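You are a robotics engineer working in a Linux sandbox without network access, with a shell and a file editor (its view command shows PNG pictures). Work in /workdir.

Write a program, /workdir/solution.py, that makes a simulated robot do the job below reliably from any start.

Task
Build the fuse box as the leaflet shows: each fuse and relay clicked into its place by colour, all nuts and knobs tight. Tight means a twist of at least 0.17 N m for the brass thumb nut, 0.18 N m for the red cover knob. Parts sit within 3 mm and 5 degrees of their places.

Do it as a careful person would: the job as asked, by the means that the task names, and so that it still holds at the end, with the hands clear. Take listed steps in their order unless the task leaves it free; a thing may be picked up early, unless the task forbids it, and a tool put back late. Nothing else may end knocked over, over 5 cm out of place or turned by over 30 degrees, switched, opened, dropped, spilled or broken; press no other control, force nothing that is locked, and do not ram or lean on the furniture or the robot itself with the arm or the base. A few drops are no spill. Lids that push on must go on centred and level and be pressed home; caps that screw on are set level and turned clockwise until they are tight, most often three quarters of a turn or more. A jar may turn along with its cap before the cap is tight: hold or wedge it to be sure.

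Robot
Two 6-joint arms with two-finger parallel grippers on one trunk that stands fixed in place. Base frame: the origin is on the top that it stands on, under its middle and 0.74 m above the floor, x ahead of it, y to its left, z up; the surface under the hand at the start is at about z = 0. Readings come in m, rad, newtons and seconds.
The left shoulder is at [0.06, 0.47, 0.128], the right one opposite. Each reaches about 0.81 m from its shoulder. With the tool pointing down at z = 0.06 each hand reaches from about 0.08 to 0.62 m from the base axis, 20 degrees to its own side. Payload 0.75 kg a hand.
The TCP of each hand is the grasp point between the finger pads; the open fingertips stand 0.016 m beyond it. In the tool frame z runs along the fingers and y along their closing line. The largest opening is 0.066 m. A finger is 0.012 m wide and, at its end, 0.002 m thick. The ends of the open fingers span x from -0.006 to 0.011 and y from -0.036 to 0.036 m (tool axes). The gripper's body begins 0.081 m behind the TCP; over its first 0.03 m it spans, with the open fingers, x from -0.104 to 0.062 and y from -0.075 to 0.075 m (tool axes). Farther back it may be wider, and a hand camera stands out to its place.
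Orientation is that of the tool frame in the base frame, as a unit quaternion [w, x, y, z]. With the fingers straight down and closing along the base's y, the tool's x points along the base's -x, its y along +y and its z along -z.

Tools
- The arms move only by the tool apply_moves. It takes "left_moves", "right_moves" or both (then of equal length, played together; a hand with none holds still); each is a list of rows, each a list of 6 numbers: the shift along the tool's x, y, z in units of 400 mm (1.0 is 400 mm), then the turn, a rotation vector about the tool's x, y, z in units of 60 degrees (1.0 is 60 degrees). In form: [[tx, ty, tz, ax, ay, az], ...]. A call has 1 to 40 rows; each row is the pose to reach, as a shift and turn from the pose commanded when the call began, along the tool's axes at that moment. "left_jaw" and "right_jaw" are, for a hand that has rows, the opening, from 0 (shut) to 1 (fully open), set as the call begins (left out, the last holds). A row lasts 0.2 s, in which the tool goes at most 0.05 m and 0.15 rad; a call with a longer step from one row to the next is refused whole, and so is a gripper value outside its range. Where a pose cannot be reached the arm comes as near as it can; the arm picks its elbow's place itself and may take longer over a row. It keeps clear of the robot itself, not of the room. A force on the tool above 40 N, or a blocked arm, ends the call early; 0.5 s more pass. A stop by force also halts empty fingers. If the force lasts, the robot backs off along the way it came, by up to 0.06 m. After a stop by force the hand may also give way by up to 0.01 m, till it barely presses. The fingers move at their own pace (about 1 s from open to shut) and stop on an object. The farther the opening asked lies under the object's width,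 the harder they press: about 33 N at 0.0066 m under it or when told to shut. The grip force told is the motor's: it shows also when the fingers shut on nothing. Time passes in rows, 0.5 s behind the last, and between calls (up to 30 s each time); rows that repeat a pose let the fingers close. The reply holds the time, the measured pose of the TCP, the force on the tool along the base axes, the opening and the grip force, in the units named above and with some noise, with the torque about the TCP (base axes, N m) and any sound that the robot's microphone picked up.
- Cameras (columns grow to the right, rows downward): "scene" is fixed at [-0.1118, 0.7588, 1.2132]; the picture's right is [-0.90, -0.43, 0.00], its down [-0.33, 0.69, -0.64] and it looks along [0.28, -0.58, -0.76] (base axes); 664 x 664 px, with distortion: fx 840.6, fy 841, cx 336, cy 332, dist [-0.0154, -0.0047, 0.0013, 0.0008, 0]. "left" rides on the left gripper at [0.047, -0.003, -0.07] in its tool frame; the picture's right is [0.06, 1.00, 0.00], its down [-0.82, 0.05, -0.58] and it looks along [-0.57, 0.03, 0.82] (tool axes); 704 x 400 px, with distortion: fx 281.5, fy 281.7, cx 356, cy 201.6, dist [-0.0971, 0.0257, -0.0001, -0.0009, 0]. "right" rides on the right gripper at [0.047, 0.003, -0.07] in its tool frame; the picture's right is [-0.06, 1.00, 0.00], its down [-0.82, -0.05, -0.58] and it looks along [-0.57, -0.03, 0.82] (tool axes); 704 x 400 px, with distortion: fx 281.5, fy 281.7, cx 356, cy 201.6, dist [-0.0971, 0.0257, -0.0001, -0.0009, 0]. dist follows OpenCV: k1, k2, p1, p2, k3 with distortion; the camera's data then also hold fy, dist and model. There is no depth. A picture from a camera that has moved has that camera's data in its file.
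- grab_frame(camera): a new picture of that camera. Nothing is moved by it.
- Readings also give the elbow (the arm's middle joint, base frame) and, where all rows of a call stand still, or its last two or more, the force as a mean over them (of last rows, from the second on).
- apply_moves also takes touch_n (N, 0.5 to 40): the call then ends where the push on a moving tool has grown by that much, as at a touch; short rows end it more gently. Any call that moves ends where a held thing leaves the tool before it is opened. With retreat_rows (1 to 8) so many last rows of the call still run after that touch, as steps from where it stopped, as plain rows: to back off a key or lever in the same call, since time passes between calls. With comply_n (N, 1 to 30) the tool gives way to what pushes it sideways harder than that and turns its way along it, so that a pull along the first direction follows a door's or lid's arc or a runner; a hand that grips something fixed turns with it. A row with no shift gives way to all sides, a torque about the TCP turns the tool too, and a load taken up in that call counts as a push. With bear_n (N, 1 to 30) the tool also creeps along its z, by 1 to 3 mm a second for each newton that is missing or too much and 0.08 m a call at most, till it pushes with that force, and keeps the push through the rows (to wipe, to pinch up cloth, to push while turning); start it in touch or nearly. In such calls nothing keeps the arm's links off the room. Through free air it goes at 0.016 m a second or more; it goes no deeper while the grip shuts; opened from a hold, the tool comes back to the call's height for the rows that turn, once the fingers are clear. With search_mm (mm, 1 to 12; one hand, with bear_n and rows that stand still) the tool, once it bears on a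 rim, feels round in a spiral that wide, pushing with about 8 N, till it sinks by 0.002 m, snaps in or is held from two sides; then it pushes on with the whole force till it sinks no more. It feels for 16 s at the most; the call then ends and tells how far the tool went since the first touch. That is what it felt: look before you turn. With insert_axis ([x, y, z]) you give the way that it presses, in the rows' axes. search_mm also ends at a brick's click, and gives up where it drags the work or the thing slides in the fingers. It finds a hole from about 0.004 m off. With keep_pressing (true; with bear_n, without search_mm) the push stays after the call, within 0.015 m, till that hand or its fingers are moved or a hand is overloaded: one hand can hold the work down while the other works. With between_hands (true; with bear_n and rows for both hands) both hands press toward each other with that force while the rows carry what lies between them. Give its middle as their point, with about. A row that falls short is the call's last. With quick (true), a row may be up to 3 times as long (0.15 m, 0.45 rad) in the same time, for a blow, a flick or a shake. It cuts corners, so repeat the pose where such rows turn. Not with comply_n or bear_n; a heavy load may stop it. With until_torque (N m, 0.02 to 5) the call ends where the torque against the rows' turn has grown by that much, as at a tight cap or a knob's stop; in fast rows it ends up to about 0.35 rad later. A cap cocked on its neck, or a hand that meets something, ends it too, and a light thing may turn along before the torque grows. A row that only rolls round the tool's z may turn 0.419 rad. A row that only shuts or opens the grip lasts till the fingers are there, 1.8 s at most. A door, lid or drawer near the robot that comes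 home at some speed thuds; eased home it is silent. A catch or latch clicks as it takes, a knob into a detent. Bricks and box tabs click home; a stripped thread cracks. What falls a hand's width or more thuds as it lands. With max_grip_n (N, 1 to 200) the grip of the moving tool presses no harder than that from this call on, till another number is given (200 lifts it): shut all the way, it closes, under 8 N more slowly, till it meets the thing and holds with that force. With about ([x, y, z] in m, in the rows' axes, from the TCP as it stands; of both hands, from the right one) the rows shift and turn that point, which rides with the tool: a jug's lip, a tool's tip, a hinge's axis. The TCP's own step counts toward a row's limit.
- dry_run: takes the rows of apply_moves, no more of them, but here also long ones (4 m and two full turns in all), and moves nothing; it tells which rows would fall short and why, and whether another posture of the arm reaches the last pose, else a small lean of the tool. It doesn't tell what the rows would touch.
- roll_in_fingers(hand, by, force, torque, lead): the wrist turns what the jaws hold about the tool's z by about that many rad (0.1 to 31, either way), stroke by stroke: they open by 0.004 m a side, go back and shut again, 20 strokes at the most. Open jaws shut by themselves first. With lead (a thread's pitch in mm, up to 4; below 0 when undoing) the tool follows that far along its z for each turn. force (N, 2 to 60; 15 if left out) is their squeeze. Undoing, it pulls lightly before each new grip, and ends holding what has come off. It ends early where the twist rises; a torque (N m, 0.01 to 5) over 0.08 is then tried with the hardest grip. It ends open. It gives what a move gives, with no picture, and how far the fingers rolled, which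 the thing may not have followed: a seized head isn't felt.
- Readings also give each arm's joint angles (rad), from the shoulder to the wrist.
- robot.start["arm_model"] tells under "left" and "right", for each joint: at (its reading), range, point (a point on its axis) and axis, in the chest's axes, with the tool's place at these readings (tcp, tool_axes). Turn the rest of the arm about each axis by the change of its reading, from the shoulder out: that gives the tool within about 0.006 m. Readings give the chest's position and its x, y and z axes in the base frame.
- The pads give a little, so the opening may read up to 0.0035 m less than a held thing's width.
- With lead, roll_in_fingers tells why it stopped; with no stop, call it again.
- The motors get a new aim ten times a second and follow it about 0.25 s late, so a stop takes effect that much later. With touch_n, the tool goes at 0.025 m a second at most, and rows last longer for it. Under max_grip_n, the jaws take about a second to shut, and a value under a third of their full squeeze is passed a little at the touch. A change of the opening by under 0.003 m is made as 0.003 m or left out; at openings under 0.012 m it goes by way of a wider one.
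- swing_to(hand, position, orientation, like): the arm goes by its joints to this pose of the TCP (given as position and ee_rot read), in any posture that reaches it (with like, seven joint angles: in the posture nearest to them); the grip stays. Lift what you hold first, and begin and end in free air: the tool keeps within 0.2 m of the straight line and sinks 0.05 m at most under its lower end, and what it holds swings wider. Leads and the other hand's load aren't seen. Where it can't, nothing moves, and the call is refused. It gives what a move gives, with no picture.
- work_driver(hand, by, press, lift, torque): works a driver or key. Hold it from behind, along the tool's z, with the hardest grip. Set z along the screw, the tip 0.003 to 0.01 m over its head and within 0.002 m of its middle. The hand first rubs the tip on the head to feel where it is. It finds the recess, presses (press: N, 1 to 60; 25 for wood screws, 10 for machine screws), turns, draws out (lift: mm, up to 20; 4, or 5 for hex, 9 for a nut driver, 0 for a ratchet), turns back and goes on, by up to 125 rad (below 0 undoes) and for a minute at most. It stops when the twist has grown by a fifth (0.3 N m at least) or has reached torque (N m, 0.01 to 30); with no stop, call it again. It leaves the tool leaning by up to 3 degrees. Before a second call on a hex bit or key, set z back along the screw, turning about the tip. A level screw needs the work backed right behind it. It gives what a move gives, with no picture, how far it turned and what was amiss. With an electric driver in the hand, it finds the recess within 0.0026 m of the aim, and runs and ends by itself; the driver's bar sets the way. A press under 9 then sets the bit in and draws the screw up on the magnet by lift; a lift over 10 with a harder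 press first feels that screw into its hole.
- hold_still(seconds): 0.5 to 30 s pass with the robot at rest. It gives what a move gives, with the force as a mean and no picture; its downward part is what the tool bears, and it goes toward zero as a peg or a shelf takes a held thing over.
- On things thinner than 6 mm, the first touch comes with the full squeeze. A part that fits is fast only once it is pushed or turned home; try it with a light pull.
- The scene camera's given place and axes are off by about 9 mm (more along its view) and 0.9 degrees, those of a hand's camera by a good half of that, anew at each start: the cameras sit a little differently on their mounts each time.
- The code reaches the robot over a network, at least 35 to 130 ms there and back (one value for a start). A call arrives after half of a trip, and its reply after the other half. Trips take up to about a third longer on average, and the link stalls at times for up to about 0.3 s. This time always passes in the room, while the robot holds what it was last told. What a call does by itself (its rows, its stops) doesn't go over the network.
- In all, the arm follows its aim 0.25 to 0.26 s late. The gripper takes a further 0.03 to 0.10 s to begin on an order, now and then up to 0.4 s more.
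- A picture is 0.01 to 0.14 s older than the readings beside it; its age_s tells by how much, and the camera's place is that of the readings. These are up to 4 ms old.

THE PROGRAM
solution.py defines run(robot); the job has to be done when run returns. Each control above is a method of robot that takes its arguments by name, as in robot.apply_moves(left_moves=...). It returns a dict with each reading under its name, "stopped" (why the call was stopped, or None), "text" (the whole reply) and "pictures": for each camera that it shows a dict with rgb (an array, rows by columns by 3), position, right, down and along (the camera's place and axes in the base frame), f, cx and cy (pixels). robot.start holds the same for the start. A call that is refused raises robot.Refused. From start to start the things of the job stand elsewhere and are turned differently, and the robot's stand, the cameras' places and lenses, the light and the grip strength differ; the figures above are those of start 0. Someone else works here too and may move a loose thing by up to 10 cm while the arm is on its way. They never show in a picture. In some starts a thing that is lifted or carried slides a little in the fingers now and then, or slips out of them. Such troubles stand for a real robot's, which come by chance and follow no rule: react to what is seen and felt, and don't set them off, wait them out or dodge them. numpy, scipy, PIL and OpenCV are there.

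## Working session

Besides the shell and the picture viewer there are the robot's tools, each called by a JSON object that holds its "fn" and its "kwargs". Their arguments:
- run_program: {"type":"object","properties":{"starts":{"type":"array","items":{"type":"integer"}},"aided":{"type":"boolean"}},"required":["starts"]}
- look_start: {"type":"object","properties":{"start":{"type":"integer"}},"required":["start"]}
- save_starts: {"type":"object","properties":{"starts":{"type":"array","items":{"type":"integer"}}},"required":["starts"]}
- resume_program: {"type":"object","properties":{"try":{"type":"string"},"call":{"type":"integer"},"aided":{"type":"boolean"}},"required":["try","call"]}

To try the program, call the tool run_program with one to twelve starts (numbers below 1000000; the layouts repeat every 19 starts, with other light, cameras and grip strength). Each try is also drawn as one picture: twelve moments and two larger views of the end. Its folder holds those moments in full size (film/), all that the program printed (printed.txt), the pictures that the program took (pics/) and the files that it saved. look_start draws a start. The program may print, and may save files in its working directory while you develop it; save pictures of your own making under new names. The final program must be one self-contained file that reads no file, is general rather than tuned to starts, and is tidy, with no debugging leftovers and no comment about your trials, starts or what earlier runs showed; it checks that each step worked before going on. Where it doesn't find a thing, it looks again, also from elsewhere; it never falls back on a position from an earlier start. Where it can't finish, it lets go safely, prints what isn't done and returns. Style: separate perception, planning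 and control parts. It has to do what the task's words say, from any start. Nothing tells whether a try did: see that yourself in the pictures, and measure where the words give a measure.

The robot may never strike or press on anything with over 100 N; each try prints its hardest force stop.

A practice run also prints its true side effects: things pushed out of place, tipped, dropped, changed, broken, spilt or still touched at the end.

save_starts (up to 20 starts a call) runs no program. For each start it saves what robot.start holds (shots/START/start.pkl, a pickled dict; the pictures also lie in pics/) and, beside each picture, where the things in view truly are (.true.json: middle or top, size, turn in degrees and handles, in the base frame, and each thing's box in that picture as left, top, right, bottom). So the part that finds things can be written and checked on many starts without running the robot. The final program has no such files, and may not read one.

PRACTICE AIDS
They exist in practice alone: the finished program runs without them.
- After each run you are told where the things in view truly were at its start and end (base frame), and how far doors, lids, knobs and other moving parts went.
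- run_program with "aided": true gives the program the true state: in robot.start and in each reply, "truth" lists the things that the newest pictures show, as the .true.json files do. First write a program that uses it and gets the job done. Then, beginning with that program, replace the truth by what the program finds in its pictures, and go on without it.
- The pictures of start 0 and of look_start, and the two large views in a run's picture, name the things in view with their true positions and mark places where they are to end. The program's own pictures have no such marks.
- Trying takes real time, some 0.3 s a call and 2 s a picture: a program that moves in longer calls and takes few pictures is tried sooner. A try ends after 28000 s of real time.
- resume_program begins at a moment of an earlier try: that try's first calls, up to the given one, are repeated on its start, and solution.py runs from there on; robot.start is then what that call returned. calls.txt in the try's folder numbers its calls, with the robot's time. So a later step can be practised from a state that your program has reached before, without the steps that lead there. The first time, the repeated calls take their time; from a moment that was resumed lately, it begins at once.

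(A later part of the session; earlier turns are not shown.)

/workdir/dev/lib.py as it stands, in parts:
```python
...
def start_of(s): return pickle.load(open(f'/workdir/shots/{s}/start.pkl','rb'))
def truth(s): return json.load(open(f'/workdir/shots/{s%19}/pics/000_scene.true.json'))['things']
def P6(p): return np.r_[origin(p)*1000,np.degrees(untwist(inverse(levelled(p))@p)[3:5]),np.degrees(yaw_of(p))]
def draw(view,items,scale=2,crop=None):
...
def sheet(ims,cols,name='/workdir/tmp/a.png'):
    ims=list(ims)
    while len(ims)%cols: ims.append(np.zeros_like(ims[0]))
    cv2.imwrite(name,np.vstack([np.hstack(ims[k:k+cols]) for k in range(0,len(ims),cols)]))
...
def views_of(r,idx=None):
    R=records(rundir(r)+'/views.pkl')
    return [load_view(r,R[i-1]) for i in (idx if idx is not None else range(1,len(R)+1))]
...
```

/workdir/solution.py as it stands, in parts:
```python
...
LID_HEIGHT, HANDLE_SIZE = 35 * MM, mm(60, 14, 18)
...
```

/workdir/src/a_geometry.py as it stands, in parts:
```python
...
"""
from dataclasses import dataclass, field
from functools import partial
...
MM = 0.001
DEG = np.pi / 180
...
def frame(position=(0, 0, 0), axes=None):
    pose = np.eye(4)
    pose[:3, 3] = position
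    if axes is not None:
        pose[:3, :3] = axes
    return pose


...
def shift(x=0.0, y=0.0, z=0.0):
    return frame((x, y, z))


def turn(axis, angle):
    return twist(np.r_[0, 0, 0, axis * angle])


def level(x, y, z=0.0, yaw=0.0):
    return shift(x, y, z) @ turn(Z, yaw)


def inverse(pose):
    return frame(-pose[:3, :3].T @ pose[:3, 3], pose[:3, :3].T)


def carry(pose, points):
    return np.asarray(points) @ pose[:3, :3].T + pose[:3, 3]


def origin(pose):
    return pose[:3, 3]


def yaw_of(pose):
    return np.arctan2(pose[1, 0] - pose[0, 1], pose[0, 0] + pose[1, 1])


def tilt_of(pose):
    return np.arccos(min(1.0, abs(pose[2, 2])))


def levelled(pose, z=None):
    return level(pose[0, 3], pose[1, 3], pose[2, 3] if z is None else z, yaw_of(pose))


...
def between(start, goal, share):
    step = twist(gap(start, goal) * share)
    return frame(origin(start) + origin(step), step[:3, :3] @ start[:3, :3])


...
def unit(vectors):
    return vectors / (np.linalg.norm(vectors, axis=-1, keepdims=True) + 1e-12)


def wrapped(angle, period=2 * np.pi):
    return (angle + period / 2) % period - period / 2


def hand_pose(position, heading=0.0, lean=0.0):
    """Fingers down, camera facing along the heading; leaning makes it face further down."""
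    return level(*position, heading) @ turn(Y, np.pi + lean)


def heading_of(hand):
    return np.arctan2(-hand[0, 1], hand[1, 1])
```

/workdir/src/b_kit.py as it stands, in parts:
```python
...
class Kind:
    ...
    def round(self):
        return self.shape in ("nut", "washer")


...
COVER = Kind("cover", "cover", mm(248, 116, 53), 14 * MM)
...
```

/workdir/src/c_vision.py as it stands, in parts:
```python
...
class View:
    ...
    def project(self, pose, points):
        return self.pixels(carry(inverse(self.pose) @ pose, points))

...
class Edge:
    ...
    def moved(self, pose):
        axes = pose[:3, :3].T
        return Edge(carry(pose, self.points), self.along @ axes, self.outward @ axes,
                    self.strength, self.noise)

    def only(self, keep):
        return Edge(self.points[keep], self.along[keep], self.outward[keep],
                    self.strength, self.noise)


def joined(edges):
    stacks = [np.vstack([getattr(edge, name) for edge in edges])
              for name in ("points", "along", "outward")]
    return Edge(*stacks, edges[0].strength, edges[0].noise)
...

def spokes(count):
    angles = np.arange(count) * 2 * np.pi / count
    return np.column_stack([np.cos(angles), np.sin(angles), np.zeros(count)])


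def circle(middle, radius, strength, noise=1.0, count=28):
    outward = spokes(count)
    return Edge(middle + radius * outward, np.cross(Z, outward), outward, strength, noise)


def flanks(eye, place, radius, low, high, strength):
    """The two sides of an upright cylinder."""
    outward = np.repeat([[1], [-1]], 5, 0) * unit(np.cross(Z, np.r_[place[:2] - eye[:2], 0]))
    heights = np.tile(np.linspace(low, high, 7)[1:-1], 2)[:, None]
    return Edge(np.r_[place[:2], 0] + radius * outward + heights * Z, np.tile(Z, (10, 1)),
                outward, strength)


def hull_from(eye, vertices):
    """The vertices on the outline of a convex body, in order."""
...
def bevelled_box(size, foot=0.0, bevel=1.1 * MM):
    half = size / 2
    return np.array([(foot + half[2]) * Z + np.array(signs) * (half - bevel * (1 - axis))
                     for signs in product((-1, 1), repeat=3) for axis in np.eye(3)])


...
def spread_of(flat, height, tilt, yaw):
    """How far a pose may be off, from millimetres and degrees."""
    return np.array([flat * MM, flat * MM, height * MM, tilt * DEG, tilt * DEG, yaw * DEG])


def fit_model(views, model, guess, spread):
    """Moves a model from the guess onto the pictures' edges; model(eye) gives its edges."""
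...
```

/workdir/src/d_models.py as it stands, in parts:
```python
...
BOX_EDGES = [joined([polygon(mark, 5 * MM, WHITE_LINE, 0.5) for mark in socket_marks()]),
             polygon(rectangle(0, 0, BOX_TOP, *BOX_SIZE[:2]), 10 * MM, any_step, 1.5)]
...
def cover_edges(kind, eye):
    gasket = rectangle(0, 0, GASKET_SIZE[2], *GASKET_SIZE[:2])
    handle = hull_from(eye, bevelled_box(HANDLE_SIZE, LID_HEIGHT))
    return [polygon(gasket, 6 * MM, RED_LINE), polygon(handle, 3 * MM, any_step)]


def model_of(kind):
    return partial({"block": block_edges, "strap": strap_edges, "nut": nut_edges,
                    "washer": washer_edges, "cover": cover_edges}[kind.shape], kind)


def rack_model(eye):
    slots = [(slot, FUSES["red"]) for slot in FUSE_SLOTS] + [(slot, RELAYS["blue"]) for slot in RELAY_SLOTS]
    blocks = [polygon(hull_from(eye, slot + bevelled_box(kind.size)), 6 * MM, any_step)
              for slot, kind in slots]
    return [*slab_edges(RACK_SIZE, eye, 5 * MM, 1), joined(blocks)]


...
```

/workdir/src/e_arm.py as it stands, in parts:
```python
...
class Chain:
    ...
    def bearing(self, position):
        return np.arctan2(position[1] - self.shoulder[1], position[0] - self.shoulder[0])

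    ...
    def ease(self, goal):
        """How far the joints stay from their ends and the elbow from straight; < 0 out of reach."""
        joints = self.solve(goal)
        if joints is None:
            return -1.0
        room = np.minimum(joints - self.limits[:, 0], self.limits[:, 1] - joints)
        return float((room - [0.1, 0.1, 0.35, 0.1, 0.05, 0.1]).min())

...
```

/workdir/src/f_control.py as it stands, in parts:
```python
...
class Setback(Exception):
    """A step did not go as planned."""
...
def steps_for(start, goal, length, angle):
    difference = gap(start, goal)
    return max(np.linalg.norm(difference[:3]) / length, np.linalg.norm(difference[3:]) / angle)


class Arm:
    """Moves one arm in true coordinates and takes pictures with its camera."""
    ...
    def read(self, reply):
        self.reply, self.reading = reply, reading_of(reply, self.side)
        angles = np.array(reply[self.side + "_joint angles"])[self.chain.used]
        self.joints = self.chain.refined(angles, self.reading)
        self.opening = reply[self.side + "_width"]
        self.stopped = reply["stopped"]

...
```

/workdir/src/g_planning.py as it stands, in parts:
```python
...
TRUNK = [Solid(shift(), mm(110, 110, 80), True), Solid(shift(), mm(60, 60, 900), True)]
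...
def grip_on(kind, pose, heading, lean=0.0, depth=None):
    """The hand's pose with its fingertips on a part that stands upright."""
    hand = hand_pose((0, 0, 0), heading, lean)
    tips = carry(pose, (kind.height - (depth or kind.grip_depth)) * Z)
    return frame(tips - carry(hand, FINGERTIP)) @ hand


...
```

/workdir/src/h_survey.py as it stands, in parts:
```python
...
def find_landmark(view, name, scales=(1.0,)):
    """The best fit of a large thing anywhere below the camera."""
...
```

```bash
cd /workdir
grep -v "sight\|mount" runs/007_start7/log.txt | cut -c1-170 | head -60; nproc; cd dev; python3 - <<'EOF'
from lib import *
for s in range(19):
    T={t['name']:t for t in truth(s)}; b=T['fuse box body']; yaw=np.radians(b.get('turn',b.get('turned',0)) if False else [v for k,v in b.items() if 'turn' in k or 'yaw' in k][0]); c=[v for k,v in b.items() if k in('middle','centre','center')][0]
    B=level(c[0],c[1],0,yaw)@shift(y=-0.034)
    print(s, carry(B,[-0.11,0,0])[:2].round(3), carry(B,[0,0,0])[:2].round(3), round(np.degrees(yaw)), end=' | ')
print(b)
EOF
```

```text
[26|p12|62s] ['yellow fuse', 'red fuse', 'orange fuse', 'yellow fuse', 'green fuse', 'red fuse', 'orange fuse', 'green fuse', 'blue relay', 'white relay', 'grey relay', '
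[28|p13|65s] grey relay [-0.1  0.2 -0.   0.   0.   0. ] 52 0.78
[31|p13|71s] gripped part [ 0.   0.1  0.  -0.  -0.   0. ] F [0.5, -0.1, 0.0] w 0.027 23.7
[32|p13|73s] lifted part [ 0.3  0.5 19.1  0.1 -0.   0. ] F [1.9, 0.8, -2.6] w 0.027 23.8
[34|p14|78s] in hand [ 0.4 -0.3 -0.   0.3  0.5 -0. ] 31 0.66
[34|p14|78s] box [ 0.   0.5 -0.6 -0.  -0.1  0. ] 103 0.88
[35|p14|80s] over part [ 0.6 -1.4 12.4 -0.1 -0.2 -0. ] F [-1.8, -6.6, -2.4] w 0.027 23.9
[40|p14|89s] settled part [-0.1  0.8 14.7  0.2 -0.   0.1] F [-3.7, -7.8, -2.3] w 0.027 23.9
[41|p14|91s] down 0.005 part [-0.7 -0.2  6.1  0.   0.2  0.1] F [3.8, 9.6, -0.4] w 0.027 24.1
[42|p14|93s] down 0.001 part [-0.8 -0.1  4.6  0.1  0.2  0.1] F [2.3, 6.5, 4.3] w 0.027 23.9
[43|p14|95s] down -0.004 part [-0.6  0.3  1.9  0.3  0.4  0.2] F [-0.7, -3.1, 1.5] w 0.027 23.9
[45|p15|98s] push 5 part [-0.6  0.3  1.9  0.   0.3  0.2] F [-0.7, -1.7, 8.4] w 0.027 23.3
[46|p15|100s] push 10 part [-0.4  0.   1.8  0.1  0.2  0.3] F [-2.0, -3.1, 11.9] w 0.027 24.2
[47|p15|103s] push 15 part [-0.5  0.1  1.7  0.2  0.1  0.2] F [-2.6, -4.8, 15.4] w 0.027 24.2
[48|p15|106s] push 20 part [-0.5 -0.1  1.7  0.1  0.2  0.3] F [-2.8, -6.8, 20.9] w 0.027 23.8
[49|p15|108s] push 25 part [-0.1 -0.2 -2.3 -0.2 -0.   0.2] F [1.3, 3.1, 22.2] w 0.027 23.8
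[50|p15|111s]    < apply_moves None {'heard': 'snap'}
[50|p15|111s] push 30 part [ 0.8 -0.3 -4.8  0.1 -0.1  0.2] F [1.7, 3.7, 32.7] w 0.027 23.6
[51|p15|113s] relaxed part [ 0.7 -0.1 -4.6  0.1 -0.   0.2] F [0.7, 0.2, 0.6] w 0.027 23.8
[58|p18|122s] blue relay [-0.3  0.6 -0.   0.   0.   0.1] 59 0.88
[61|p18|128s] gripped part [0.  0.6 0.  0.  0.  0. ] F [-2.0, -0.3, -0.6] w 0.027 24.0
[62|p18|130s] lifted part [-1.3  1.4 19.4  0.1  0.1 -0. ] F [3.1, 3.8, -0.9] w 0.027 23.7
[64|p19|134s] in hand [-0.6  0.  -0.1  0.   0.4 -0. ] 33 0.73
[64|p19|134s] box [ 0.1  0.5 -0.4 -0.  -0.   0.1] 118 0.78
[65|p19|136s] over part [ 2.4 -0.8 12.8  0.  -0.2  0. ] F [-1.4, -3.5, -2.0] w 0.027 24.1
[68|p19|142s] settled part [ 0.2 -0.1 13.5  0.  -0.   0. ] F [-1.9, -3.0, -1.4] w 0.027 24.0
[69|p19|144s] down 0.005 part [0.1 0.  6.8 0.  0.2 0. ] F [-3.9, -6.3, -0.9] w 0.027 23.9
[70|p19|146s] down 0.001 part [-0.3  0.3  3.1  0.2  0.3  0.1] F [1.4, 3.1, 3.4] w 0.027 23.8
[71|p19|148s] down -0.004 part [-0.3  0.7  0.4  0.2  0.4  0. ] F [-4.5, -8.5, -0.3] w 0.027 23.8
[73|p20|165s]    < apply_moves None {'the right tool went since the first touch': [-0.003, -0.0037, -0.0028]}
[73|p20|165s] search part [ 2.9 -1.8 -2.4  1.6  1.8 -0.6] F [4.8, -0.7, 6.4] w 0.027 23.9
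[75|p21|167s] opened part [ 2.4 -1.5 -2.8  1.7  2.  -0.6] F [1.9, 4.8, -0.1] w 0.0382 0.0
[76|p21|169s] up part [ -0.9 -20.4  23.1   0.7   1.   -0.2] F [0.3, 0.8, -3.2] w 0.0382 0.0
[81|p23|176s] blue relay [-2.5 -0.   0.1  0.  -0.   0. ] 11 0.16
[85|p23|184s] gripped part [-0.   0.6  0.   0.   0.   0. ] F [0.8, 1.3, -1.1] w 0.0 19.1
[86|p23|186s] lifted part [-1.1  0.8 19.4 -0.  -0.1 -0. ] F [4.0, 4.4, -1.4] w 0.0 19.1
[88|p24|190s] in hand [-1.3  0.5  0.1  0.  -0.   0. ] 13 0.35
[88|p24|190s] box [ 3.6 -2.8 -0.1 -0.1  0.   0.4] 131 1.0
[89|p24|192s] over part [ 0.5 -0.7 12.7  0.  -0.1  0.1] F [0.8, 2.7, 0.5] w 0.0 19.3
[90|p24|194s] settled part [ 0.2  0.1 13.4  0.2 -0.   0.1] F [0.2, -0.3, -0.4] w 0.0 18.4
[91|p24|196s] down 0.005 part [ 0.5  0.7  5.3 -0.  -0.1  0.1] F [0.1, 0.2, -0.5] w 0.0 18.5
[92|p24|198s] down 0.001 part [ 1.6 -0.4  0.8 -0.1 -0.1  0.1] F [-2.5, -5.6, -1.7] w 0.0 18.6
[93|p24|200s] down -0.004 part [ 0.9 -0.4 -3.1 -0.   0.1 -0. ] F [-1.0, -1.2, -0.1] w 0.0 18.8
[95|p25|202s] push 5 part [ 2.1 -0.4 -7.7 -0.1 -0.6  0.1] F [1.0, 0.4, 2.4] w 0.0 19.0
[96|p25|205s] push 10 part [  4.4  -2.9 -17.5  -0.5  -1.    0.2] F [-1.9, -2.0, 1.4] w 0.0 19.0
[97|p25|208s] push 15 part [ -0.9  -0.9 -19.2  -0.    0.    0. ] F [-0.9, -0.5, 17.3] w 0.0 19.3
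[98|p25|210s] push 20 part [ -1.1  -0.9 -19.2   0.1   0.3   0.1] F [-1.3, -0.8, 19.7] w 0.0 19.4
[99|p25|213s] push 25 part [ -0.9  -0.8 -19.4   0.   -0.1   0.1] F [2.7, 4.3, 29.2] w 0.0 18.6
[100|p25|216s] push 30 part [ -0.8  -0.6 -19.3   0.2   0.1   0.1] F [-1.8, -1.6, 31.5] w 0.0 19.0
[101|p25|217s] relaxed part [ -1.9  -0.2 -18.5   0.2   0.1   0.1] F [-2.0, -5.8, 0.2] w 0.0 19.3
[108|p28|232s] red fuse [-0. -0.  0. -0. -0. -0.] 0 0.0
[109|p28|233s]    < apply_moves stopped in row 3 (right hand): the force on the tool passed its limit at 60 N (the readings are from after the stop); the commanded pose i
[110|p28|234s]    < apply_moves stopped in row 4 (right hand): the force on the tool passed its limit at 47 N (the readings are from after the stop); the commanded pose i
[111|p28|236s]    < apply_moves stopped in row 3 (right hand): the force on the tool passed its limit at 53 N (the readings are from after the stop); the commanded pose i
[112|p28|237s]    < apply_moves stopped in row 3 (right hand): the force on the tool passed its limit at 49 N (the readings are from after the stop); the commanded pose i
[113|p28|238s]    < apply_moves stopped in row 3 (right hand): the force on the tool passed its limit at 55 N (the readings are from after the stop); the commanded pose i
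[114|p28|239s]    < apply_moves stopped in row 3 (right hand): the force on the tool passed its limit at 47 N (the readings are from after the stop); the commanded pose i
[115|p28|240s]    < apply_moves stopped in row 3 (right hand): the force on the tool passed its limit at 50 N (the readings are from after the stop); the commanded pose i
[116|p28|242s] gripped part [-0.3 13.7  0.9 -0.  -0.   0. ] F [0.3, 1.6, 2.5] w 0.0 13.7
[117|p28|244s] lifted part [-1.9 16.7 23.5  0.3  0.4  0.1] F [3.2, 3.2, -0.9] w 0.0 13.5
2
0 [ 0.19 -0.06] [ 0.24 -0.16] -63 | 1 [ 0.22 -0.  ] [ 0.21 -0.11] -93 | 2 [ 0.12 -0.02] [ 0.15 -0.13] -77 | 3 [ 0.32 -0.02] [ 0.3  -0.13] -101 | 4 [ 0.13 -0.01] [ 0.17 -0.12] -70 | 5 [ 0.2  -0.04] [ 0.19 -0.15] -97 | 6 [ 0.3  -0.04] [ 0.29 -0.15] -93 | 7 [0.24 0.05] [ 0.24 -0.06] -90 | 8 [ 0.27 -0.04] [ 0.3  -0.15] -77 | 9 [0.19 0.03] [ 0.21 -0.08] -80 | 10 [0.21 0.03] [ 0.23 -0.07] -80 | 11 [ 0.2  -0.03] [ 0.18 -0.13] -102 | 12 [0.18 0.04] [ 0.2  -0.07] -81 | 13 [0.3  0.07] [ 0.29 -0.04] -94 | 14 [ 0.19 -0.04] [ 0.21 -0.14] -75 | 15 [ 0.33 -0.03] [ 0.29 -0.13] -115 | 16 [ 0.26 -0.02] [ 0.28 -0.13] -83 | 17 [0.25 0.03] [ 0.26 -0.08] -84 | 18 [ 0.31 -0.06] [ 0.28 -0.17] -105 | {'name': 'fuse box body', 'centre': [0.314, -0.179, 0.039], 'size': [0.248, 0.184, 0.079], 'yaw': -105.0, 'tilt': 0, 'foot_top_z': [0.0, 0.079], 'box': [259, 242, 413, 363]}
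```

```bash
cd /workdir && grep "sight" runs/010_start2/log.txt | cut -c1-150; cd dev; cat > t4.py <<'EOF'
from lib import *
vs=views_of('010_start2',[23,24,25,26]); ims=[]
for v in vs:
    f=find_landmark(v,'tray',(0.96,1,1.04)); print(v.index,P6(f.pose),f.matched,f.share)
    ims.append(draw(v,[(tray_model,f.pose)],2,(800,560)))
sheet(ims,2)
EOF
python3 t4.py
```

```text
[10|p4|14s] sight right box [ 150.  -128.    -4.2    0.7    0.3  -74. ] 120 0.99 chi 0.08
[12|p5|21s] sight right box [ 147.1 -129.7   -0.1    0.8   -0.5  -73.7] 239 0.96 chi 0.24
[14|p6|25s] sight right box [ 143.1 -127.9    0.4    0.3   -0.1  -76.7] 260 0.99 chi 0.38
[16|p7|29s] sight right box [ 142.7 -125.2   -0.3    0.1    0.2  -76.7] 245 0.99 chi 0.4
[18|p8|34s] sight right box [ 141.4 -126.    -0.6    0.1    0.   -76.8] 258 0.99 chi 0.58
[20|p9|40s] sight right rack [ 254.8 -396.4    0.9    0.2    0.   -89.8] 332 0.92 chi 0.6
[22|p10|47s] sight right rack [ 254.3 -396.2   -0.     0.2    0.3  -89.8] 288 0.94 chi 0.62
[24|p11|51s] sight right rack [ 255.  -397.2    0.4    0.     0.2  -89.9] 261 0.88 chi 0.74
[26|p12|58s] sight right rack [ 254.9 -397.     0.4    0.2    0.3  -89.9] 253 0.88 chi 0.8
[35|p16|76s] sight left box [ 135.9 -120.7    3.6   -4.     1.5  -76.6] 256 0.95 chi 0.72
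[37|p17|80s] sight left box [ 147.9 -129.4   -0.7   -0.3   -0.2  -77.8] 230 0.97 chi 0.77
[39|p18|85s] sight left box [ 145.8 -129.    -0.3   -0.2    0.1  -77.3] 249 0.96 chi 0.76
[41|p19|91s] sight left cover [128.  222.   -2.6   0.1  -0.8 106.4] 114 0.99 chi 0.78
[43|p20|97s] sight left cover [127.7 220.5   1.5   0.1   0.4 106.6] 136 0.95 chi 0.8
[45|p21|106s] sight left cover [126.8 222.3  -0.3  -0.4   0.1 106.5] 123 0.86 chi 0.81
[47|p22|114s] sight left tray [380.4 209.9  -3.3  -0.    0.8 -89.9] 167 0.98 chi 0.91
[49|p23|122s] sight left tray [379.2 209.7  -2.9  -0.6   0.1 -90.4] 121 0.86 chi 1.12
[51|p24|128s] sight left tray [380.4 210.2  -4.6  -0.6   1.1 -90. ] 106 0.86 chi 1.36
[53|p25|136s] sight left tray [379.2 209.8  -2.3   0.1   0.1 -90.4] 151 0.93 chi 1.39
[55|p26|142s] sight left tray [379.9 209.9  -1.3   0.3  -0.1 -90.3] 114 0.86 chi 1.36
23 [379.56 202.96  -2.09  -2.37   2.3  -89.82] 143.71249389648438 0.7984027438693576
24 [380.47 210.4   -4.87  -1.17   0.96 -89.98] 110.37945556640625 0.8901568997290826
25 [379.23 209.68  -2.15   0.23   0.14 -90.41] 152.00758361816406 0.9325618626881231
26 [380.18 250.65  -0.86   1.18   0.29  89.66] 79.75465393066406 0.6875401200919316
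```

View /workdir/tmp/a.png

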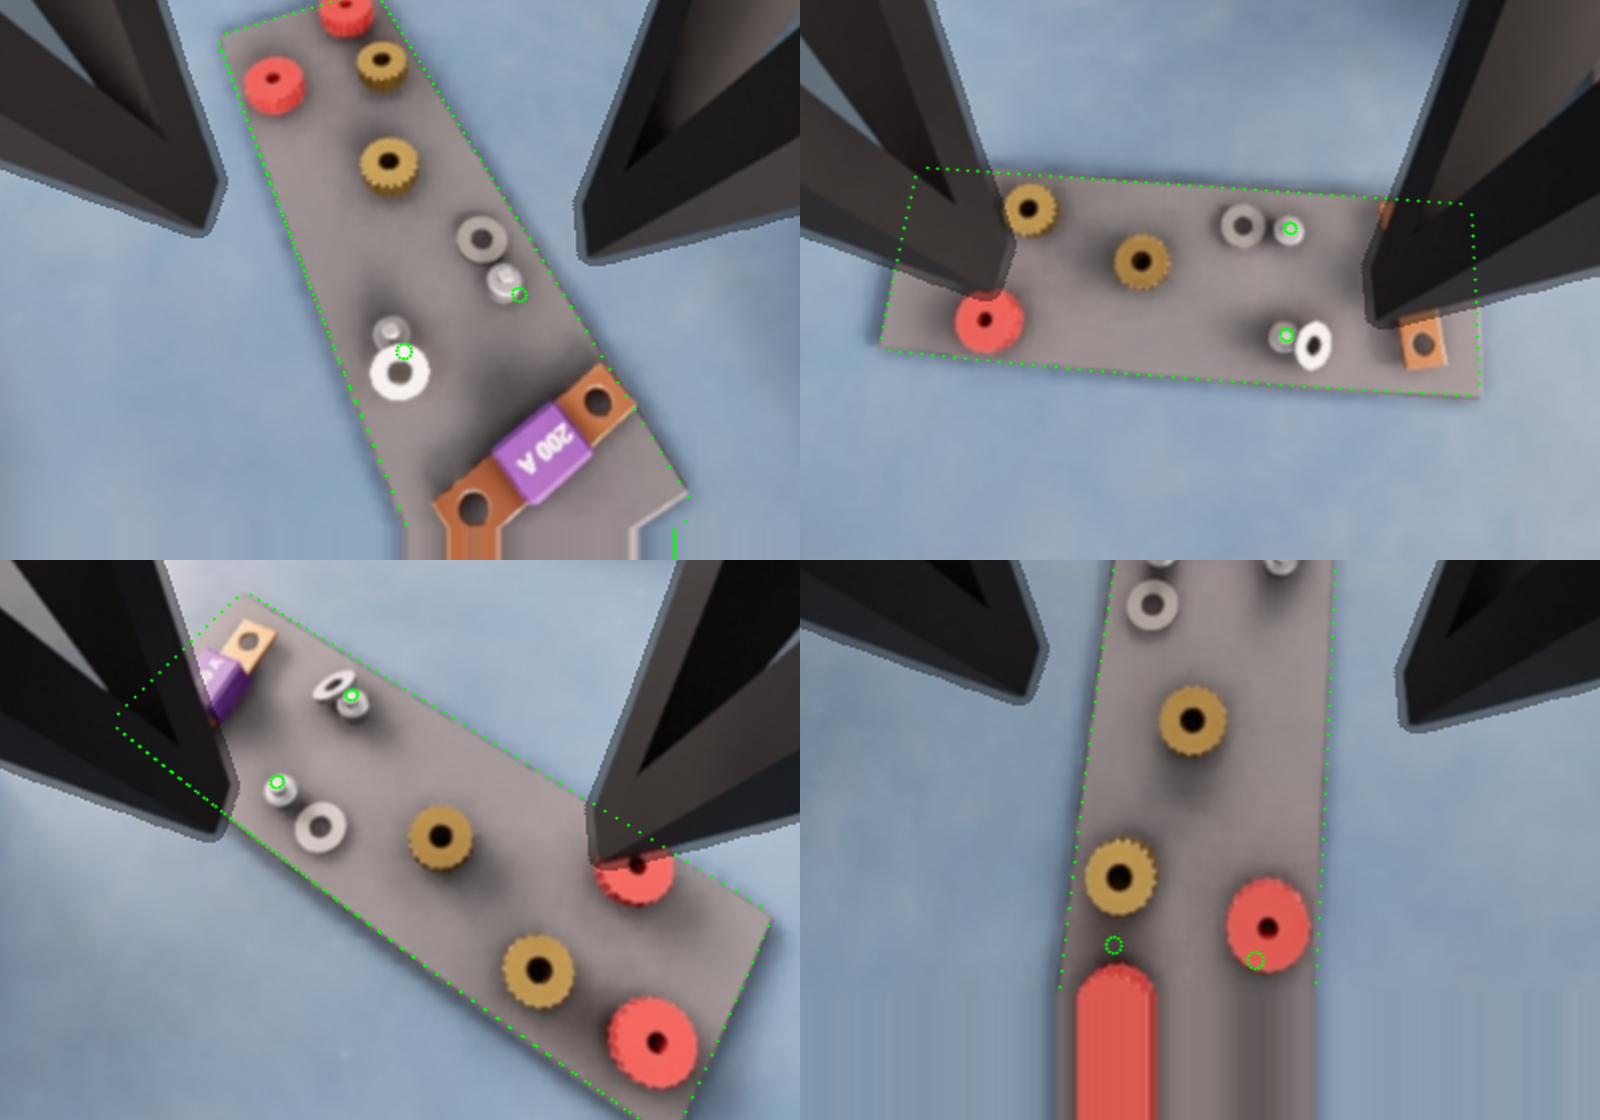

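```bash
cd /workdir/dev; cat > t5.py <<'EOF'
from lib import *
class R: pass
for s in range(19):
    r=R(); r.start=start_of(s); arms=[Arm(r,'left'),Arm(r,'right')]
    T={t['name']:t for t in truth(s)}; b=T['fuse box body']; B=level(*b['centre'][:2],0,np.radians(b['yaw']))@shift(y=-0.034); c=T['clear cover']; C=level(*c['centre'][:2],0,np.radians(c['yaw']))
    out=[]
    for a,face in zip(arms,(0,np.pi)):
        ok=[l for l in range(0,50,3) if all(a.chain.ease(shift(z=z)@grip_on(COVER,P,yaw_of(P)+face,-l*DEG))>0 for P,zs in ((C,(0,0.095)),(B,(0.03,0.095))) for z in zs)]
        out.append((ok[0],ok[-1]) if ok else None)
    print(s,out,end=' | ')
im=cv2.imread('/workdir/shots/2/pics/000_scene.png'); v=views_of('010_start2',[5,6,7,8,17,20])
ims=[cv2.resize(x.raw[::-1,::-1,::-1],None,fx=.7,fy=.7) for x in v]
for x,i in zip(v,ims):
    for sld in TRUNK:
        for z in np.arange(0,min(sld.size[2],0.3)+.001,0.04):
            for p in x.project(np.eye(4),spokes(24)*sld.size/2+Z*z): cv2.circle(i,(int((703-p[0])*.7),int((399-p[1])*.7)),1,(0,255,0),-1)
sheet(ims,3); a=cv2.imread('/workdir/tmp/a.png'); cv2.imwrite('/workdir/tmp/a.png',np.hstack([cv2.resize(im,(a.shape[0],)*2),a[:,:a.shape[1]*2//3]]))
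EOF
python3 t5.py
```

```text
0 [(27, 48), (27, 48)] | 1 [(12, 48), (27, 48)] | 2 [(15, 30), (39, 48)] | 3 [(27, 48), (30, 48)] | 4 [(12, 48), (36, 48)] | 5 [(21, 48), (33, 48)] | 6 [(30, 42), (39, 48)] | 7 [(3, 48), None] | 8 [(27, 48), (24, 48)] | 9 [(6, 45), (42, 48)] | 10 [(3, 48), (42, 48)] | 11 [(18, 48), (21, 48)] | 12 [(3, 48), (39, 48)] | 13 [(3, 39), None] | 14 [(21, 48), (24, 48)] | 15 [(33, 48), (39, 48)] | 16 [(21, 48), (30, 48)] | 17 [(9, 48), None] | 18 [(39, 48), (33, 48)] | 
```

View /workdir/tmp/a.png

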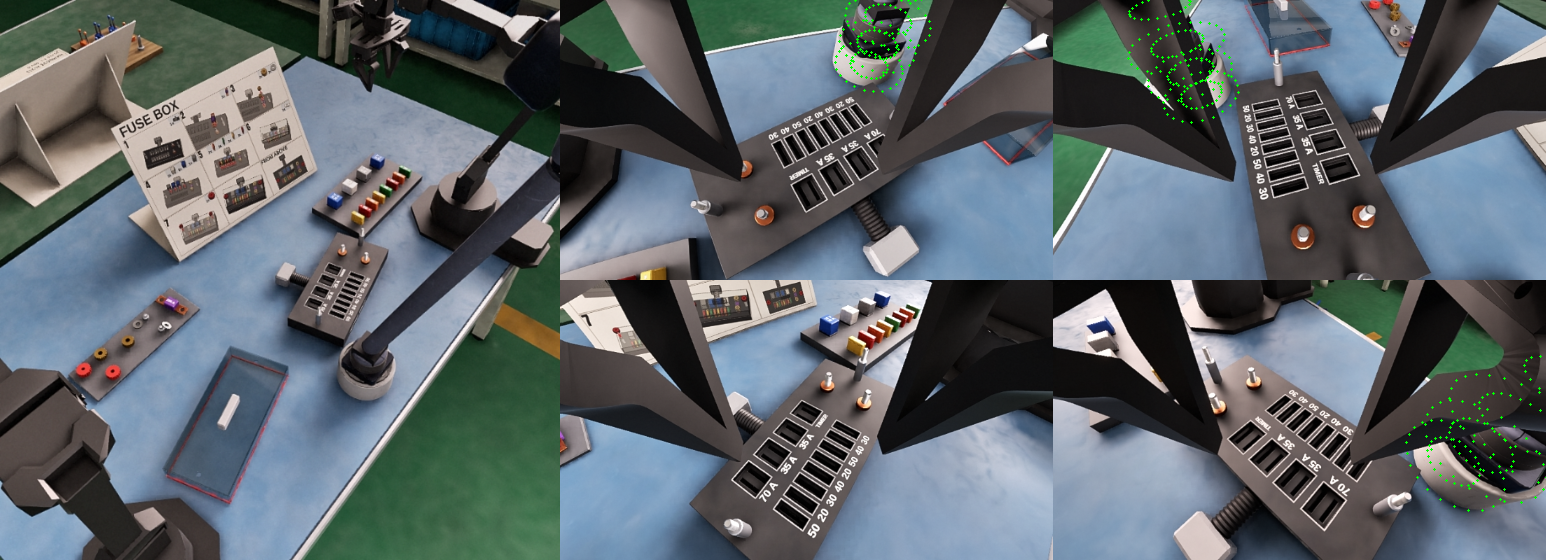

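```bash
cd /workdir && cp -r src tmp/src_ctx2 && python3 - <<'EOF'
import re
def sub(path, old, new, count=1):
    s=open(path).read(); assert old in s, (path, old); open(path,'w').write(s.replace(old,new,count))
# geometry
s=open('src/a_geometry.py').read().rstrip('\n')+'''


def alike(pose, yaw):
    """Of a thing's two poses half a turn apart, the one that is nearer to this yaw."""
    return pose @ turn(Z, np.pi * (abs(wrapped(yaw_of(pose) - yaw)) > np.pi / 2))


def spokes(count):
    angles = np.arange(count) * 2 * np.pi / count
    return np.column_stack([np.cos(angles), np.sin(angles), np.zeros(count)])


@dataclass
class Solid:
    """A box or a cylinder that stands on its frame."""
    pose: np.ndarray
    size: np.ndarray
    round: bool = False

    def moved(self, pose):
        return Solid(pose @ self.pose, self.size, self.round)

    def from_middle(self, points):
        return carry(inverse(self.pose), points) - self.size * Z / 2

    def distance(self, points):
        local = abs(self.from_middle(points))
        if self.round:
            local[:, 0], local[:, 1] = np.hypot(local[:, 0], local[:, 1]), 0
        beyond = local - self.size / 2
        return np.linalg.norm(np.maximum(beyond, 0), axis=1) + np.minimum(beyond.max(1), 0)

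    def hides(self, points, eye):
        start = self.from_middle(points)
        way = self.from_middle(eye) - start + 1e-9
        enter, leave = np.sort([(side * self.size / 2 - start) / way for side in (-1, 1)], 0)
        return np.maximum(enter.max(1), 0.01) < np.minimum(leave.min(1), 1)

    def points(self):
        if self.round:
            local = np.vstack([spokes(12) * self.size / 2 + Z * z for z in (0, self.size[2])])
        else:
            steps = [np.linspace(-side / 2, side / 2, int(side / 0.015) + 2) for side in self.size]
            local = np.array(list(product(*steps))) + self.size * Z / 2
        return carry(self.pose, local)


def clearance(points, solids):
    return min(float(solid.distance(points).min()) for solid in solids)


'''
open('src/a_geometry.py','w').write(s)
sub('src/c_vision.py','''def spokes(count):
    angles = np.arange(count) * 2 * np.pi / count
    return np.column_stack([np.cos(angles), np.sin(angles), np.zeros(count)])


''','')
sub('src/c_vision.py','''                    self.strength, self.noise)


def joined''','''                    self.strength, self.noise)

    def unhidden(self, solids, eye):
        hidden = np.zeros(len(self.points), bool)
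        for solid in solids:
            hidden |= solid.hides(self.points, eye)
        return self.only(~hidden)


def joined''')
sub('src/c_vision.py','def flanks(eye, place, radius, low, high, strength):','def flanks(eye, place, radius, low, high, strength, noise):')
sub('src/c_vision.py','''                outward, strength)


def hull_from''','''                outward, strength, noise)


def hull_from''')
EOF
cat > src/b_kit.py <<'EOF'
# ======================================================================================
# The kit, the leaflet and the gripper
# ======================================================================================


def mm(*lengths):
    return np.array(lengths) * MM


@dataclass(eq=False)
class Kind:
    """A sort of part. Its frame lies in the middle of its body's underside; y is the gripped way."""
    name: str
    shape: str
    size: np.ndarray  # of the body
    grip_depth: float  # of the fingertips under the top
    hue: tuple = None  # and how far it strays, in degrees; None for white and grey
    bore: float = 0.0
    pitch: float = 0.0  # of the thread

    @property
    def height(self):
        return self.size[2]

    @property
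    def round(self):
        return self.shape in ("nut", "washer")


FUSES = {colour: Kind(colour + " fuse", "block", mm(9, 29, 22), 11 * MM, hue)
         for colour, hue in (("red", (0, 11)), ("orange", (26, 11)),
                             ("yellow", (53, 12)), ("green", (136, 25)))}
RELAYS = {colour: Kind(colour + " relay", "block", mm(22, 28, 26), 13 * MM, hue)
          for colour, hue in (("blue", (222, 8)), ("grey", None), ("white", None))}
MAIN_FUSE = Kind("main fuse", "strap", mm(24, 19, 16), 12 * MM, (277, 22), 9.2 * MM)
WASHER = Kind("washer", "washer", mm(19, 19, 2.4), 2.4 * MM, None, 9 * MM)
NUT = Kind("brass nut", "nut", mm(22, 22, 14), 6 * MM, (48, 13), 8.3 * MM, 1.25 * MM)
KNOB = Kind("red knob", "nut", mm(25, 25, 14), 9 * MM, (0, 13), 6.3 * MM, 1.0 * MM)
COVER = Kind("cover", "cover", mm(60, 14, 53), 11 * MM)  # as long and wide as its handle

BLADES = 11 * MM  # stand out under a fuse or relay
STRAP_SIZE, STRAP_FOOT = mm(70, 17, 1.6), 5 * MM  # the main fuse's copper strap
LID_SIZE, HANDLE_SIZE, GASKET_SIZE = mm(248, 116, 35), mm(60, 14, 18), mm(245.5, 113.3, 2)

# The box's frame lies on the table under its middle: x towards the studs, y towards the cable.
BOX_SIZE = mm(248, 116, 30)
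BOX_TOP = BOX_SIZE[2]
FUSE_SOCKETS = [mm(-77 + 15 * index, -24.4) for index in range(8)]
RELAY_SOCKETS = [mm(-72.5 + 32 * index, 25.6) for index in range(4)]
FUSE_MARK, RELAY_MARK = mm(11.22, 31.25), mm(24.25, 30.25)
STUDS, STUD_SIZE = [mm(71, -25.4), mm(71, 25.4)], mm(8, 8, 55)
POSTS, POST_SIZE, PILLAR_SIZE = [mm(-110, 0), mm(110, 0)], mm(6, 6, 79), mm(10, 10, 62)

# The rack and the tray lie with their x to the robot's right.
RACK_SIZE = mm(250, 139.5, 16)
FUSE_SLOTS = [mm(-98 + 28 * index, -35, 16) for index in range(8)]
RELAY_SLOTS = [mm(-87 + 58 * index, 35, 16) for index in range(4)]
TRAY_SIZE = mm(259.5, 84, 6)
PEGS = [mm(45, -22, 15), mm(45, 22, 15)]  # their shoulders carry the washers
PEG_SIZE = mm(12, 12, 20)

FIXTURES = {
    "box": [Solid(shift(), BOX_SIZE), Solid(shift(*mm(-20, 92)), mm(46, 68, 34)),
            *(Solid(shift(*stud), STUD_SIZE, True) for stud in STUDS),
            *(Solid(shift(*post), size, True) for post in POSTS for size in (POST_SIZE, PILLAR_SIZE))],
    "rack": [Solid(shift(), RACK_SIZE)],
    "tray": [Solid(shift(), TRAY_SIZE), *(Solid(shift(*peg[:2]), PEG_SIZE, True) for peg in PEGS)]}
TRUNK = [Solid(shift(), mm(110, 110, 80), True), Solid(shift(), mm(60, 60, 900), True)]

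# A finger's outline in the tool's frame; y counts from its pad.
FINGER_BACK = mm([17.45, 21.45, -29], [8.43, 1.97, 16])
FINGER_END = mm([8.14, -0.09, 16], [-1.28, -0.14, 16])
FINGER_FRONT = mm([-1.28, -0.14, 16], [-23.68, 6.13, -45])
FINGERTIP = mm(3, 0, 16)
ROLL_TIP = mm(0.7, 0, 16)  # nuts are held there, next to the axis that the wrist rolls about
WIDEST = 66 * MM


def solids_of(kind, pose):
    if kind is COVER:
        return [Solid(pose, LID_SIZE), Solid(pose @ shift(z=LID_SIZE[2]), HANDLE_SIZE)]
    solids = [Solid(pose, kind.size, kind.round)]
    if kind is MAIN_FUSE:
        solids.append(Solid(pose @ shift(z=STRAP_FOOT), STRAP_SIZE))
    if kind.shape == "block":
        solids.append(Solid(pose @ shift(z=-BLADES), np.r_[kind.size[:2] - 7 * MM, BLADES]))
    return solids


def points_of(kind, pose):
    return np.vstack([solid.points() for solid in solids_of(kind, pose)])


def gripper_points(opening):
    """Points on the gripper's outside, in the tool's frame."""
    fingers = [(x, side * (opening / MM / 2 + y), 16 - rise)
               for rise in (0, 6, 14, 24, 36, 50, 70) for side in (-1, 1)
               for x in np.linspace(-5 - 0.3 * rise, 10 + 0.17 * rise, 3 + rise // 14)
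               for y in (0, 2 + 0.43 * rise)]
    body = product(np.linspace(-104, 62, 9), np.linspace(-75, 75, 8), [-81])
    camera = product((40, 55, 70), (-22, 0, 22), [-60])
    return mm(*fingers, *body, *camera)


@dataclass(eq=False)
class Step:
    """One part's way into the box, in the box's frame."""
    kind: Kind
    number: int
    seat: np.ndarray
    entry: float  # the height over the seat at which the part meets its slots, stud or post
    facings: tuple  # the hand's possible headings in degrees, best first

    def __str__(self):
        return f"{self.kind.name} in place {self.number}"


def leaflet():
    """The steps in the leaflet's order; places count along the box's x."""
    relays = [RELAYS[colour] for colour in ("grey", "blue", "blue", "white")]
    fuses = [FUSES[colour] for colour in
             ("red", "yellow", "green", "orange", "yellow", "red", "orange", "green")]
    groups = (([MAIN_FUSE], [np.mean(STUDS, 0)], 32.6, 17.4, (90, -90)),
              ([WASHER] * 2, STUDS, 39.2, 15.8, (90, -90)),
              ([NUT] * 2, STUDS, 41.6, 13.4, (180, 90, 0)),
              (relays, RELAY_SOCKETS, 24.5, 11, (180,)),
              (fuses, FUSE_SOCKETS, 24.5, 11, (180,)),
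              ([COVER], [(0, 0)], 30, 17, (0, 180)),
              ([KNOB] * 2, POSTS, 65, 14, (180, 0, 90)))
    return [Step(kind, index + 1, np.r_[place, height * MM], entry * MM, facings)
            for kinds, places, height, entry, facings in groups
            for index, (kind, place) in enumerate(zip(kinds, places))]


STEPS = leaflet()


EOF
python3 - <<'EOF'
def sub(path, old, new, count=1):
    s=open(path).read(); assert old in s, (path, old); open(path,'w').write(s.replace(old,new,count))
p='/workdir/src/d_models.py'
sub(p,'bevelled_box(HANDLE_SIZE, LID_HEIGHT)','bevelled_box(HANDLE_SIZE, LID_SIZE[2])')
sub(p,'''def rack_model(eye):''','''def assembly_model(mounted, held):
    """The box with the parts on it, less what they and a held one hide; all as (kind, pose)."""
    screens = [solids_of(kind, pose)[kind is COVER:] for kind, pose in mounted + held]
    pins = [(place, size, low) for places, size, low in (
        (STUDS, STUD_SIZE, 42 * MM), (POSTS, POST_SIZE, 65 * MM), (POSTS, PILLAR_SIZE, 40 * MM))
        for place in places]

    def model(eye):
        sides = joined([flanks(eye, place, size[0] / 2, low, size[2], any_step, 0.7)
                        for place, size, low in pins])
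        edges = [edge.unhidden(sum(screens, []), eye) for edge in (*BOX_EDGES, sides)]
        for index, (kind, pose) in enumerate(mounted):
            if kind.shape in ("block", "strap"):
                others = sum(screens[:index] + screens[index + 1:], [Solid(shift(), BOX_SIZE)])
                outline = model_of(kind)(carry(inverse(pose), eye))[0]
                edges.append(replace(outline, noise=2.0).moved(pose).unhidden(others, eye))
        return edges
    return model


def rack_model(eye):''')
sub('/workdir/src/a_geometry.py','from dataclasses import dataclass, field','from dataclasses import dataclass, field, replace')
EOF
cat > src/g_planning.py <<'EOF'
# ======================================================================================
# Planning
# ======================================================================================


@dataclass(eq=False)
class Part:
    kind: Kind
    pose: np.ndarray  # where it last lay
    seat: np.ndarray = None  # its pose in the box's frame, once it is there
    astray: bool = False  # it has to be searched for


@dataclass
class Bench:
    """What is known of the work place."""
    fixtures: dict = field(default_factory=dict)
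    parts: list = field(default_factory=list)

    @property
    def box(self):
        return self.fixtures["box"]

    def pose_of(self, part):
        return part.pose if part.seat is None else self.box @ part.seat

    def loose(self, kind):
        return [part for part in self.parts if part.kind is kind and part.seat is None]

    def floor_at(self, point):
        """The height of the table or of the fixture under a point."""
        bodies = [FIXTURES[name][0].moved(levelled(pose, 0)) for name, pose in self.fixtures.items()]
        return max((body.size[2] for body in bodies if body.distance([np.r_[point[:2], MM]]) < 0),
                   default=0.0)

    def solids(self, without=None):
        fixed = [solid.moved(pose) for name, pose in self.fixtures.items() for solid in FIXTURES[name]]
        return TRUNK + fixed + [solid for part in self.parts if part is not without
                                for solid in solids_of(part.kind, self.pose_of(part))]


def reaches(arm, hand, ease=0.0):
    clear = clearance(carry(hand, gripper_points(WIDEST)), TRUNK) > 10 * MM
    return clear and arm.chain.ease(hand) > ease


def route(arm, goal, load, solids, margin=10 * MM):
    """Waypoints up, across and down that keep the points riding with the tool clear."""
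    count = int(steps_for(arm.pose, goal, 0.015, 0.1)) + 1
    shares = np.linspace(0, 1, 4 * (count // 4) + 5)
    straight = [arm.chain.between(arm.pose, goal, share) for share in shares]
    for bulge in np.arange(0, 0.11, 0.015):
        passed = [shift(x=bulge * min(1, 4 * share, 4 - 4 * share)) @ pose
                  for share, pose in zip(shares, straight)]
        sweep = np.vstack([carry(pose, load) - pose[2, 3] * Z for pose in passed])
        if clearance(sweep + 0.3 * Z, TRUNK) > margin:
            break
    low = [solid for solid in solids if solid.size[2] < 0.2]
    height = max(min(arm.pose[2, 3], goal[2, 3]), margin - sweep[:, 2].min())
    sweep = sweep[sweep[:, 2] + height < 0.12]
    while len(sweep) and height < 0.2 and clearance(sweep + height * Z, low) < margin:
        height += 8 * MM
    corners = passed[::len(passed) // 4] if bulge else [passed[0], goal]
    return [shift(z=max(0, height - pose[2, 3])) @ pose for pose in corners] + [goal]


def viewpoint(arm, point, heading, distance, lean=0.0):
    """A pose within reach from which the camera sees the point between the fingertips."""
    sight = origin(arm.mount) + unit(FINGERTIP - origin(arm.mount)) * distance
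    outwards = wrapped(arm.chain.bearing(point) - heading)
    for share, raised in ((0, 0), (0, 10), (0, 20), (0.25, 0), (0.5, 20), (1, 20), (1, 35), (1, 50)):
        hand = hand_pose((0, 0, 0), heading + share * outwards, lean - raised * DEG)
        hand = frame(point - carry(hand, sight)) @ hand
        if reaches(arm, hand):
            return hand
    raise Setback("it is too far away to be seen")


def tip_for(kind):
    return ROLL_TIP if kind.shape == "nut" else FINGERTIP


def grip_on(kind, pose, heading, lean=0.0):
    """The hand's pose with its fingertips on a part."""
    hand = hand_pose((0, 0, 0), heading, lean)
    tips = carry(pose, (kind.height - kind.grip_depth) * Z)
    return frame(tips - carry(hand, tip_for(kind))) @ hand


def grips_on(arm, kind, pose, heading, lean, ease=0.0):
    """The grips from which the arm can lift a part; only a round one may change its heading much."""
    if kind.round and tilt_of(pose) > 15 * DEG:
        headings = np.arctan2(pose[1, 2], pose[0, 2]) + np.array([0, np.pi])
    elif kind.round:
        headings = heading + np.arange(0, 360, 15) * DEG
    else:
        headings = [yaw_of(alike(pose, heading))]
    lift = shift(z=POST_SIZE[2] + 15 * MM - pose[2, 3])
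    grips = (grip_on(kind, pose, way, lean) for way in headings)
    return (grip for grip in grips if reaches(arm, grip, ease) and reaches(arm, lift @ grip))


def can_take(arm, part, heading, lean=0.0):
    return next(grips_on(arm, part.kind, part.pose, heading, lean, 0.05), None) is not None


def roomiest_grip(arm, part, heading, lean, solids):
    """The grip on a part that leaves the fingers most room, and the opening to come with."""
    choices = []
    for grip, play in product(grips_on(arm, part.kind, part.pose, heading, lean), mm(10, 7, 4.5)):
        opening = part.kind.size[1] + play
        points = carry(shift(z=2 * MM) @ grip, gripper_points(opening))
        room = min(clearance(points, solids), 2 * MM) + play / 5
        choices.append((room / MM - 0.3 * abs(wrapped(heading_of(grip) - heading)), grip, opening))
    if not choices:
        raise Setback(f"the {part.kind.name} is out of reach")
    return max(choices, key=lambda choice: choice[0])[1:]


@dataclass
class Way:
    """Which arm mounts a part, how it leans, and the part's pose in the box's frame."""
    arm: Arm
    lean: float
    seat: np.ndarray


def best_way(arms, step, part, box):
    """The way with least lean and stretch, and without a change of hands if it can be."""
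    choices = []
    leans = [0] if step.kind.round else -np.arange(0, 41, 4) * DEG
    can_be_passed = step.kind.shape not in ("block", "cover")
    for arm, (rank, facing) in product(arms, enumerate(step.facings)):
        seat = level(*step.seat, facing * DEG)
        heading, mounted = yaw_of(box @ seat), Part(step.kind, box @ seat)
        stretch = np.linalg.norm(origin(mounted.pose) - arm.chain.shoulder)
        faces_out = carry(seat, 0.05 * X)[0] ** 2 > (BOX_SIZE[0] / 2) ** 2
        for lean in leans:
            grip = grip_on(step.kind, mounted.pose, heading, lean)
            if reaches(arm, grip, 0.05) and can_take(arm, mounted, heading, lean):
                direct = can_take(arm, part, heading, lean)
                if direct or can_be_passed:
                    cost = 10 * (stretch - lean) + 0.2 * rank + 0.5 * faces_out + (not direct)
                    choices.append((cost, Way(arm, lean, seat)))
                    break
    if not choices:
        raise Setback("neither arm reaches both the part and its place")
    return min(choices, key=lambda choice: choice[0])[1]


def meeting_place(arms, solids):
    """The freest spot on the table that both arms reach."""
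    spots = np.array(list(product(np.arange(0.1, 0.4, 0.01), np.arange(-0.11, 0.115, 0.01), [0.003])))
    room = np.min([solid.distance(spots) - min(solid.size[2], 0.1) * 0.7 for solid in solids], 0)
    stretch = np.max([np.linalg.norm((spots - arm.chain.shoulder)[:, :2], axis=1) for arm in arms], 0)
    for spot in spots[np.argsort(0.3 * stretch - np.minimum(room, 0.05))] * [1, 1, 0]:
        if all(can_take(arm, Part(MAIN_FUSE, frame(spot + 8 * MM * unit(spot - arm.chain.shoulder))), 0.0)
               for arm in arms):
            return spot
    raise Setback("the arms have no place in common")


def stroke_range(arm):
    """Between which angles the wrist can roll from where it is, clear of the trunk."""
    points, ends = gripper_points(WIDEST), []
    for sense, limit in zip((-1, 1), arm.chain.limits[5]):
        by = 0.0
        while sense * (limit - arm.joints[5] - by) > 0.2 and clearance(
                carry(arm.pose @ turn(Z, by + 0.1 * sense), points), TRUNK) > 10 * MM:
            by += 0.1 * sense
        ends.append(by)
    return ends


EOF
cd dev && cat > t6.py <<'EOF'
from lib import *
B=level(0.1443,-0.1278,0,np.radians(-77.3))
MF=(MAIN_FUSE,level(*STEPS[0].seat,np.pi/2)); W=[(WASHER,level(*s.seat)) for s in STEPS[1:3]]
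ims=[]
hold=lambda v,k,z:[(k,inverse(B)@v.hand@frame((0.002,0,z),np.diag([-1,1,-1])))]
for r,i,m,h in (('010_start2',30,[],(MAIN_FUSE,.02)),('010_start2',33,[MF],None),('010_start2',37,[MF],(WASHER,.016)),('010_start2',45,[MF,W[0]],(WASHER,.016)),('010_start2',52,[MF]+W,(NUT,.024)),('012_start2',9,[MF]+W,(NUT,.024))):
    v=views_of(r,[i])[0]; f0=fit_model([v],box_model,B,spread_of(4,.5,.2,1)); M=assembly_model(m,hold(v,*h) if h else []); t=time.time(); f=fit_model([v],M,levelled(f0.pose,0),spread_of(1.5,.5,.2,.5))
    print(i,P6(f0.pose),round(f0.matched),round(f0.share,2),P6(inverse(f0.pose)@f.pose),round(f.matched),round(f.share,2),round(time.time()-t,2))
    im=draw(v,[(M,f.pose)],2.4); ims.append(im[220:820,560:1100])
sheet(ims,3)
EOF
python3 t6.py
```

```text
30 [ 146.94 -128.15   -0.71    0.32   -0.14  -77.17] 153 0.97 [-0.03  0.   -0.03 -0.02  0.01  0.02] 160 0.95 0.05
33 [ 147.03 -127.96   -0.6     0.22   -0.13  -77.25] 182 0.93 [ 0.03 -0.    0.05  0.05 -0.01 -0.02] 230 0.87 0.08
37 [ 146.93 -128.24   -0.67    0.18   -0.18  -77.28] 148 0.95 [ 0.03 -0.01  0.03  0.   -0.01 -0.  ] 165 0.9 0.06
45 [ 147.19 -127.92   -0.42    0.29   -0.09  -77.29] 124 0.98 [ 0.03  0.02  0.03  0.12 -0.04 -0.06] 165 0.89 0.07
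52 [ 146.94 -128.14   -0.55    0.16   -0.16  -77.33] 154 0.96 [ 0.01 -0.    0.02  0.   -0.01 -0.  ] 162 0.94 0.06
9 [ 142.12 -126.62    0.02   -0.01    0.01  -77.58] 8 0.04 [ 0.26 -0.02  0.24  0.   -0.01  0.  ] 17 0.07 0.07
```

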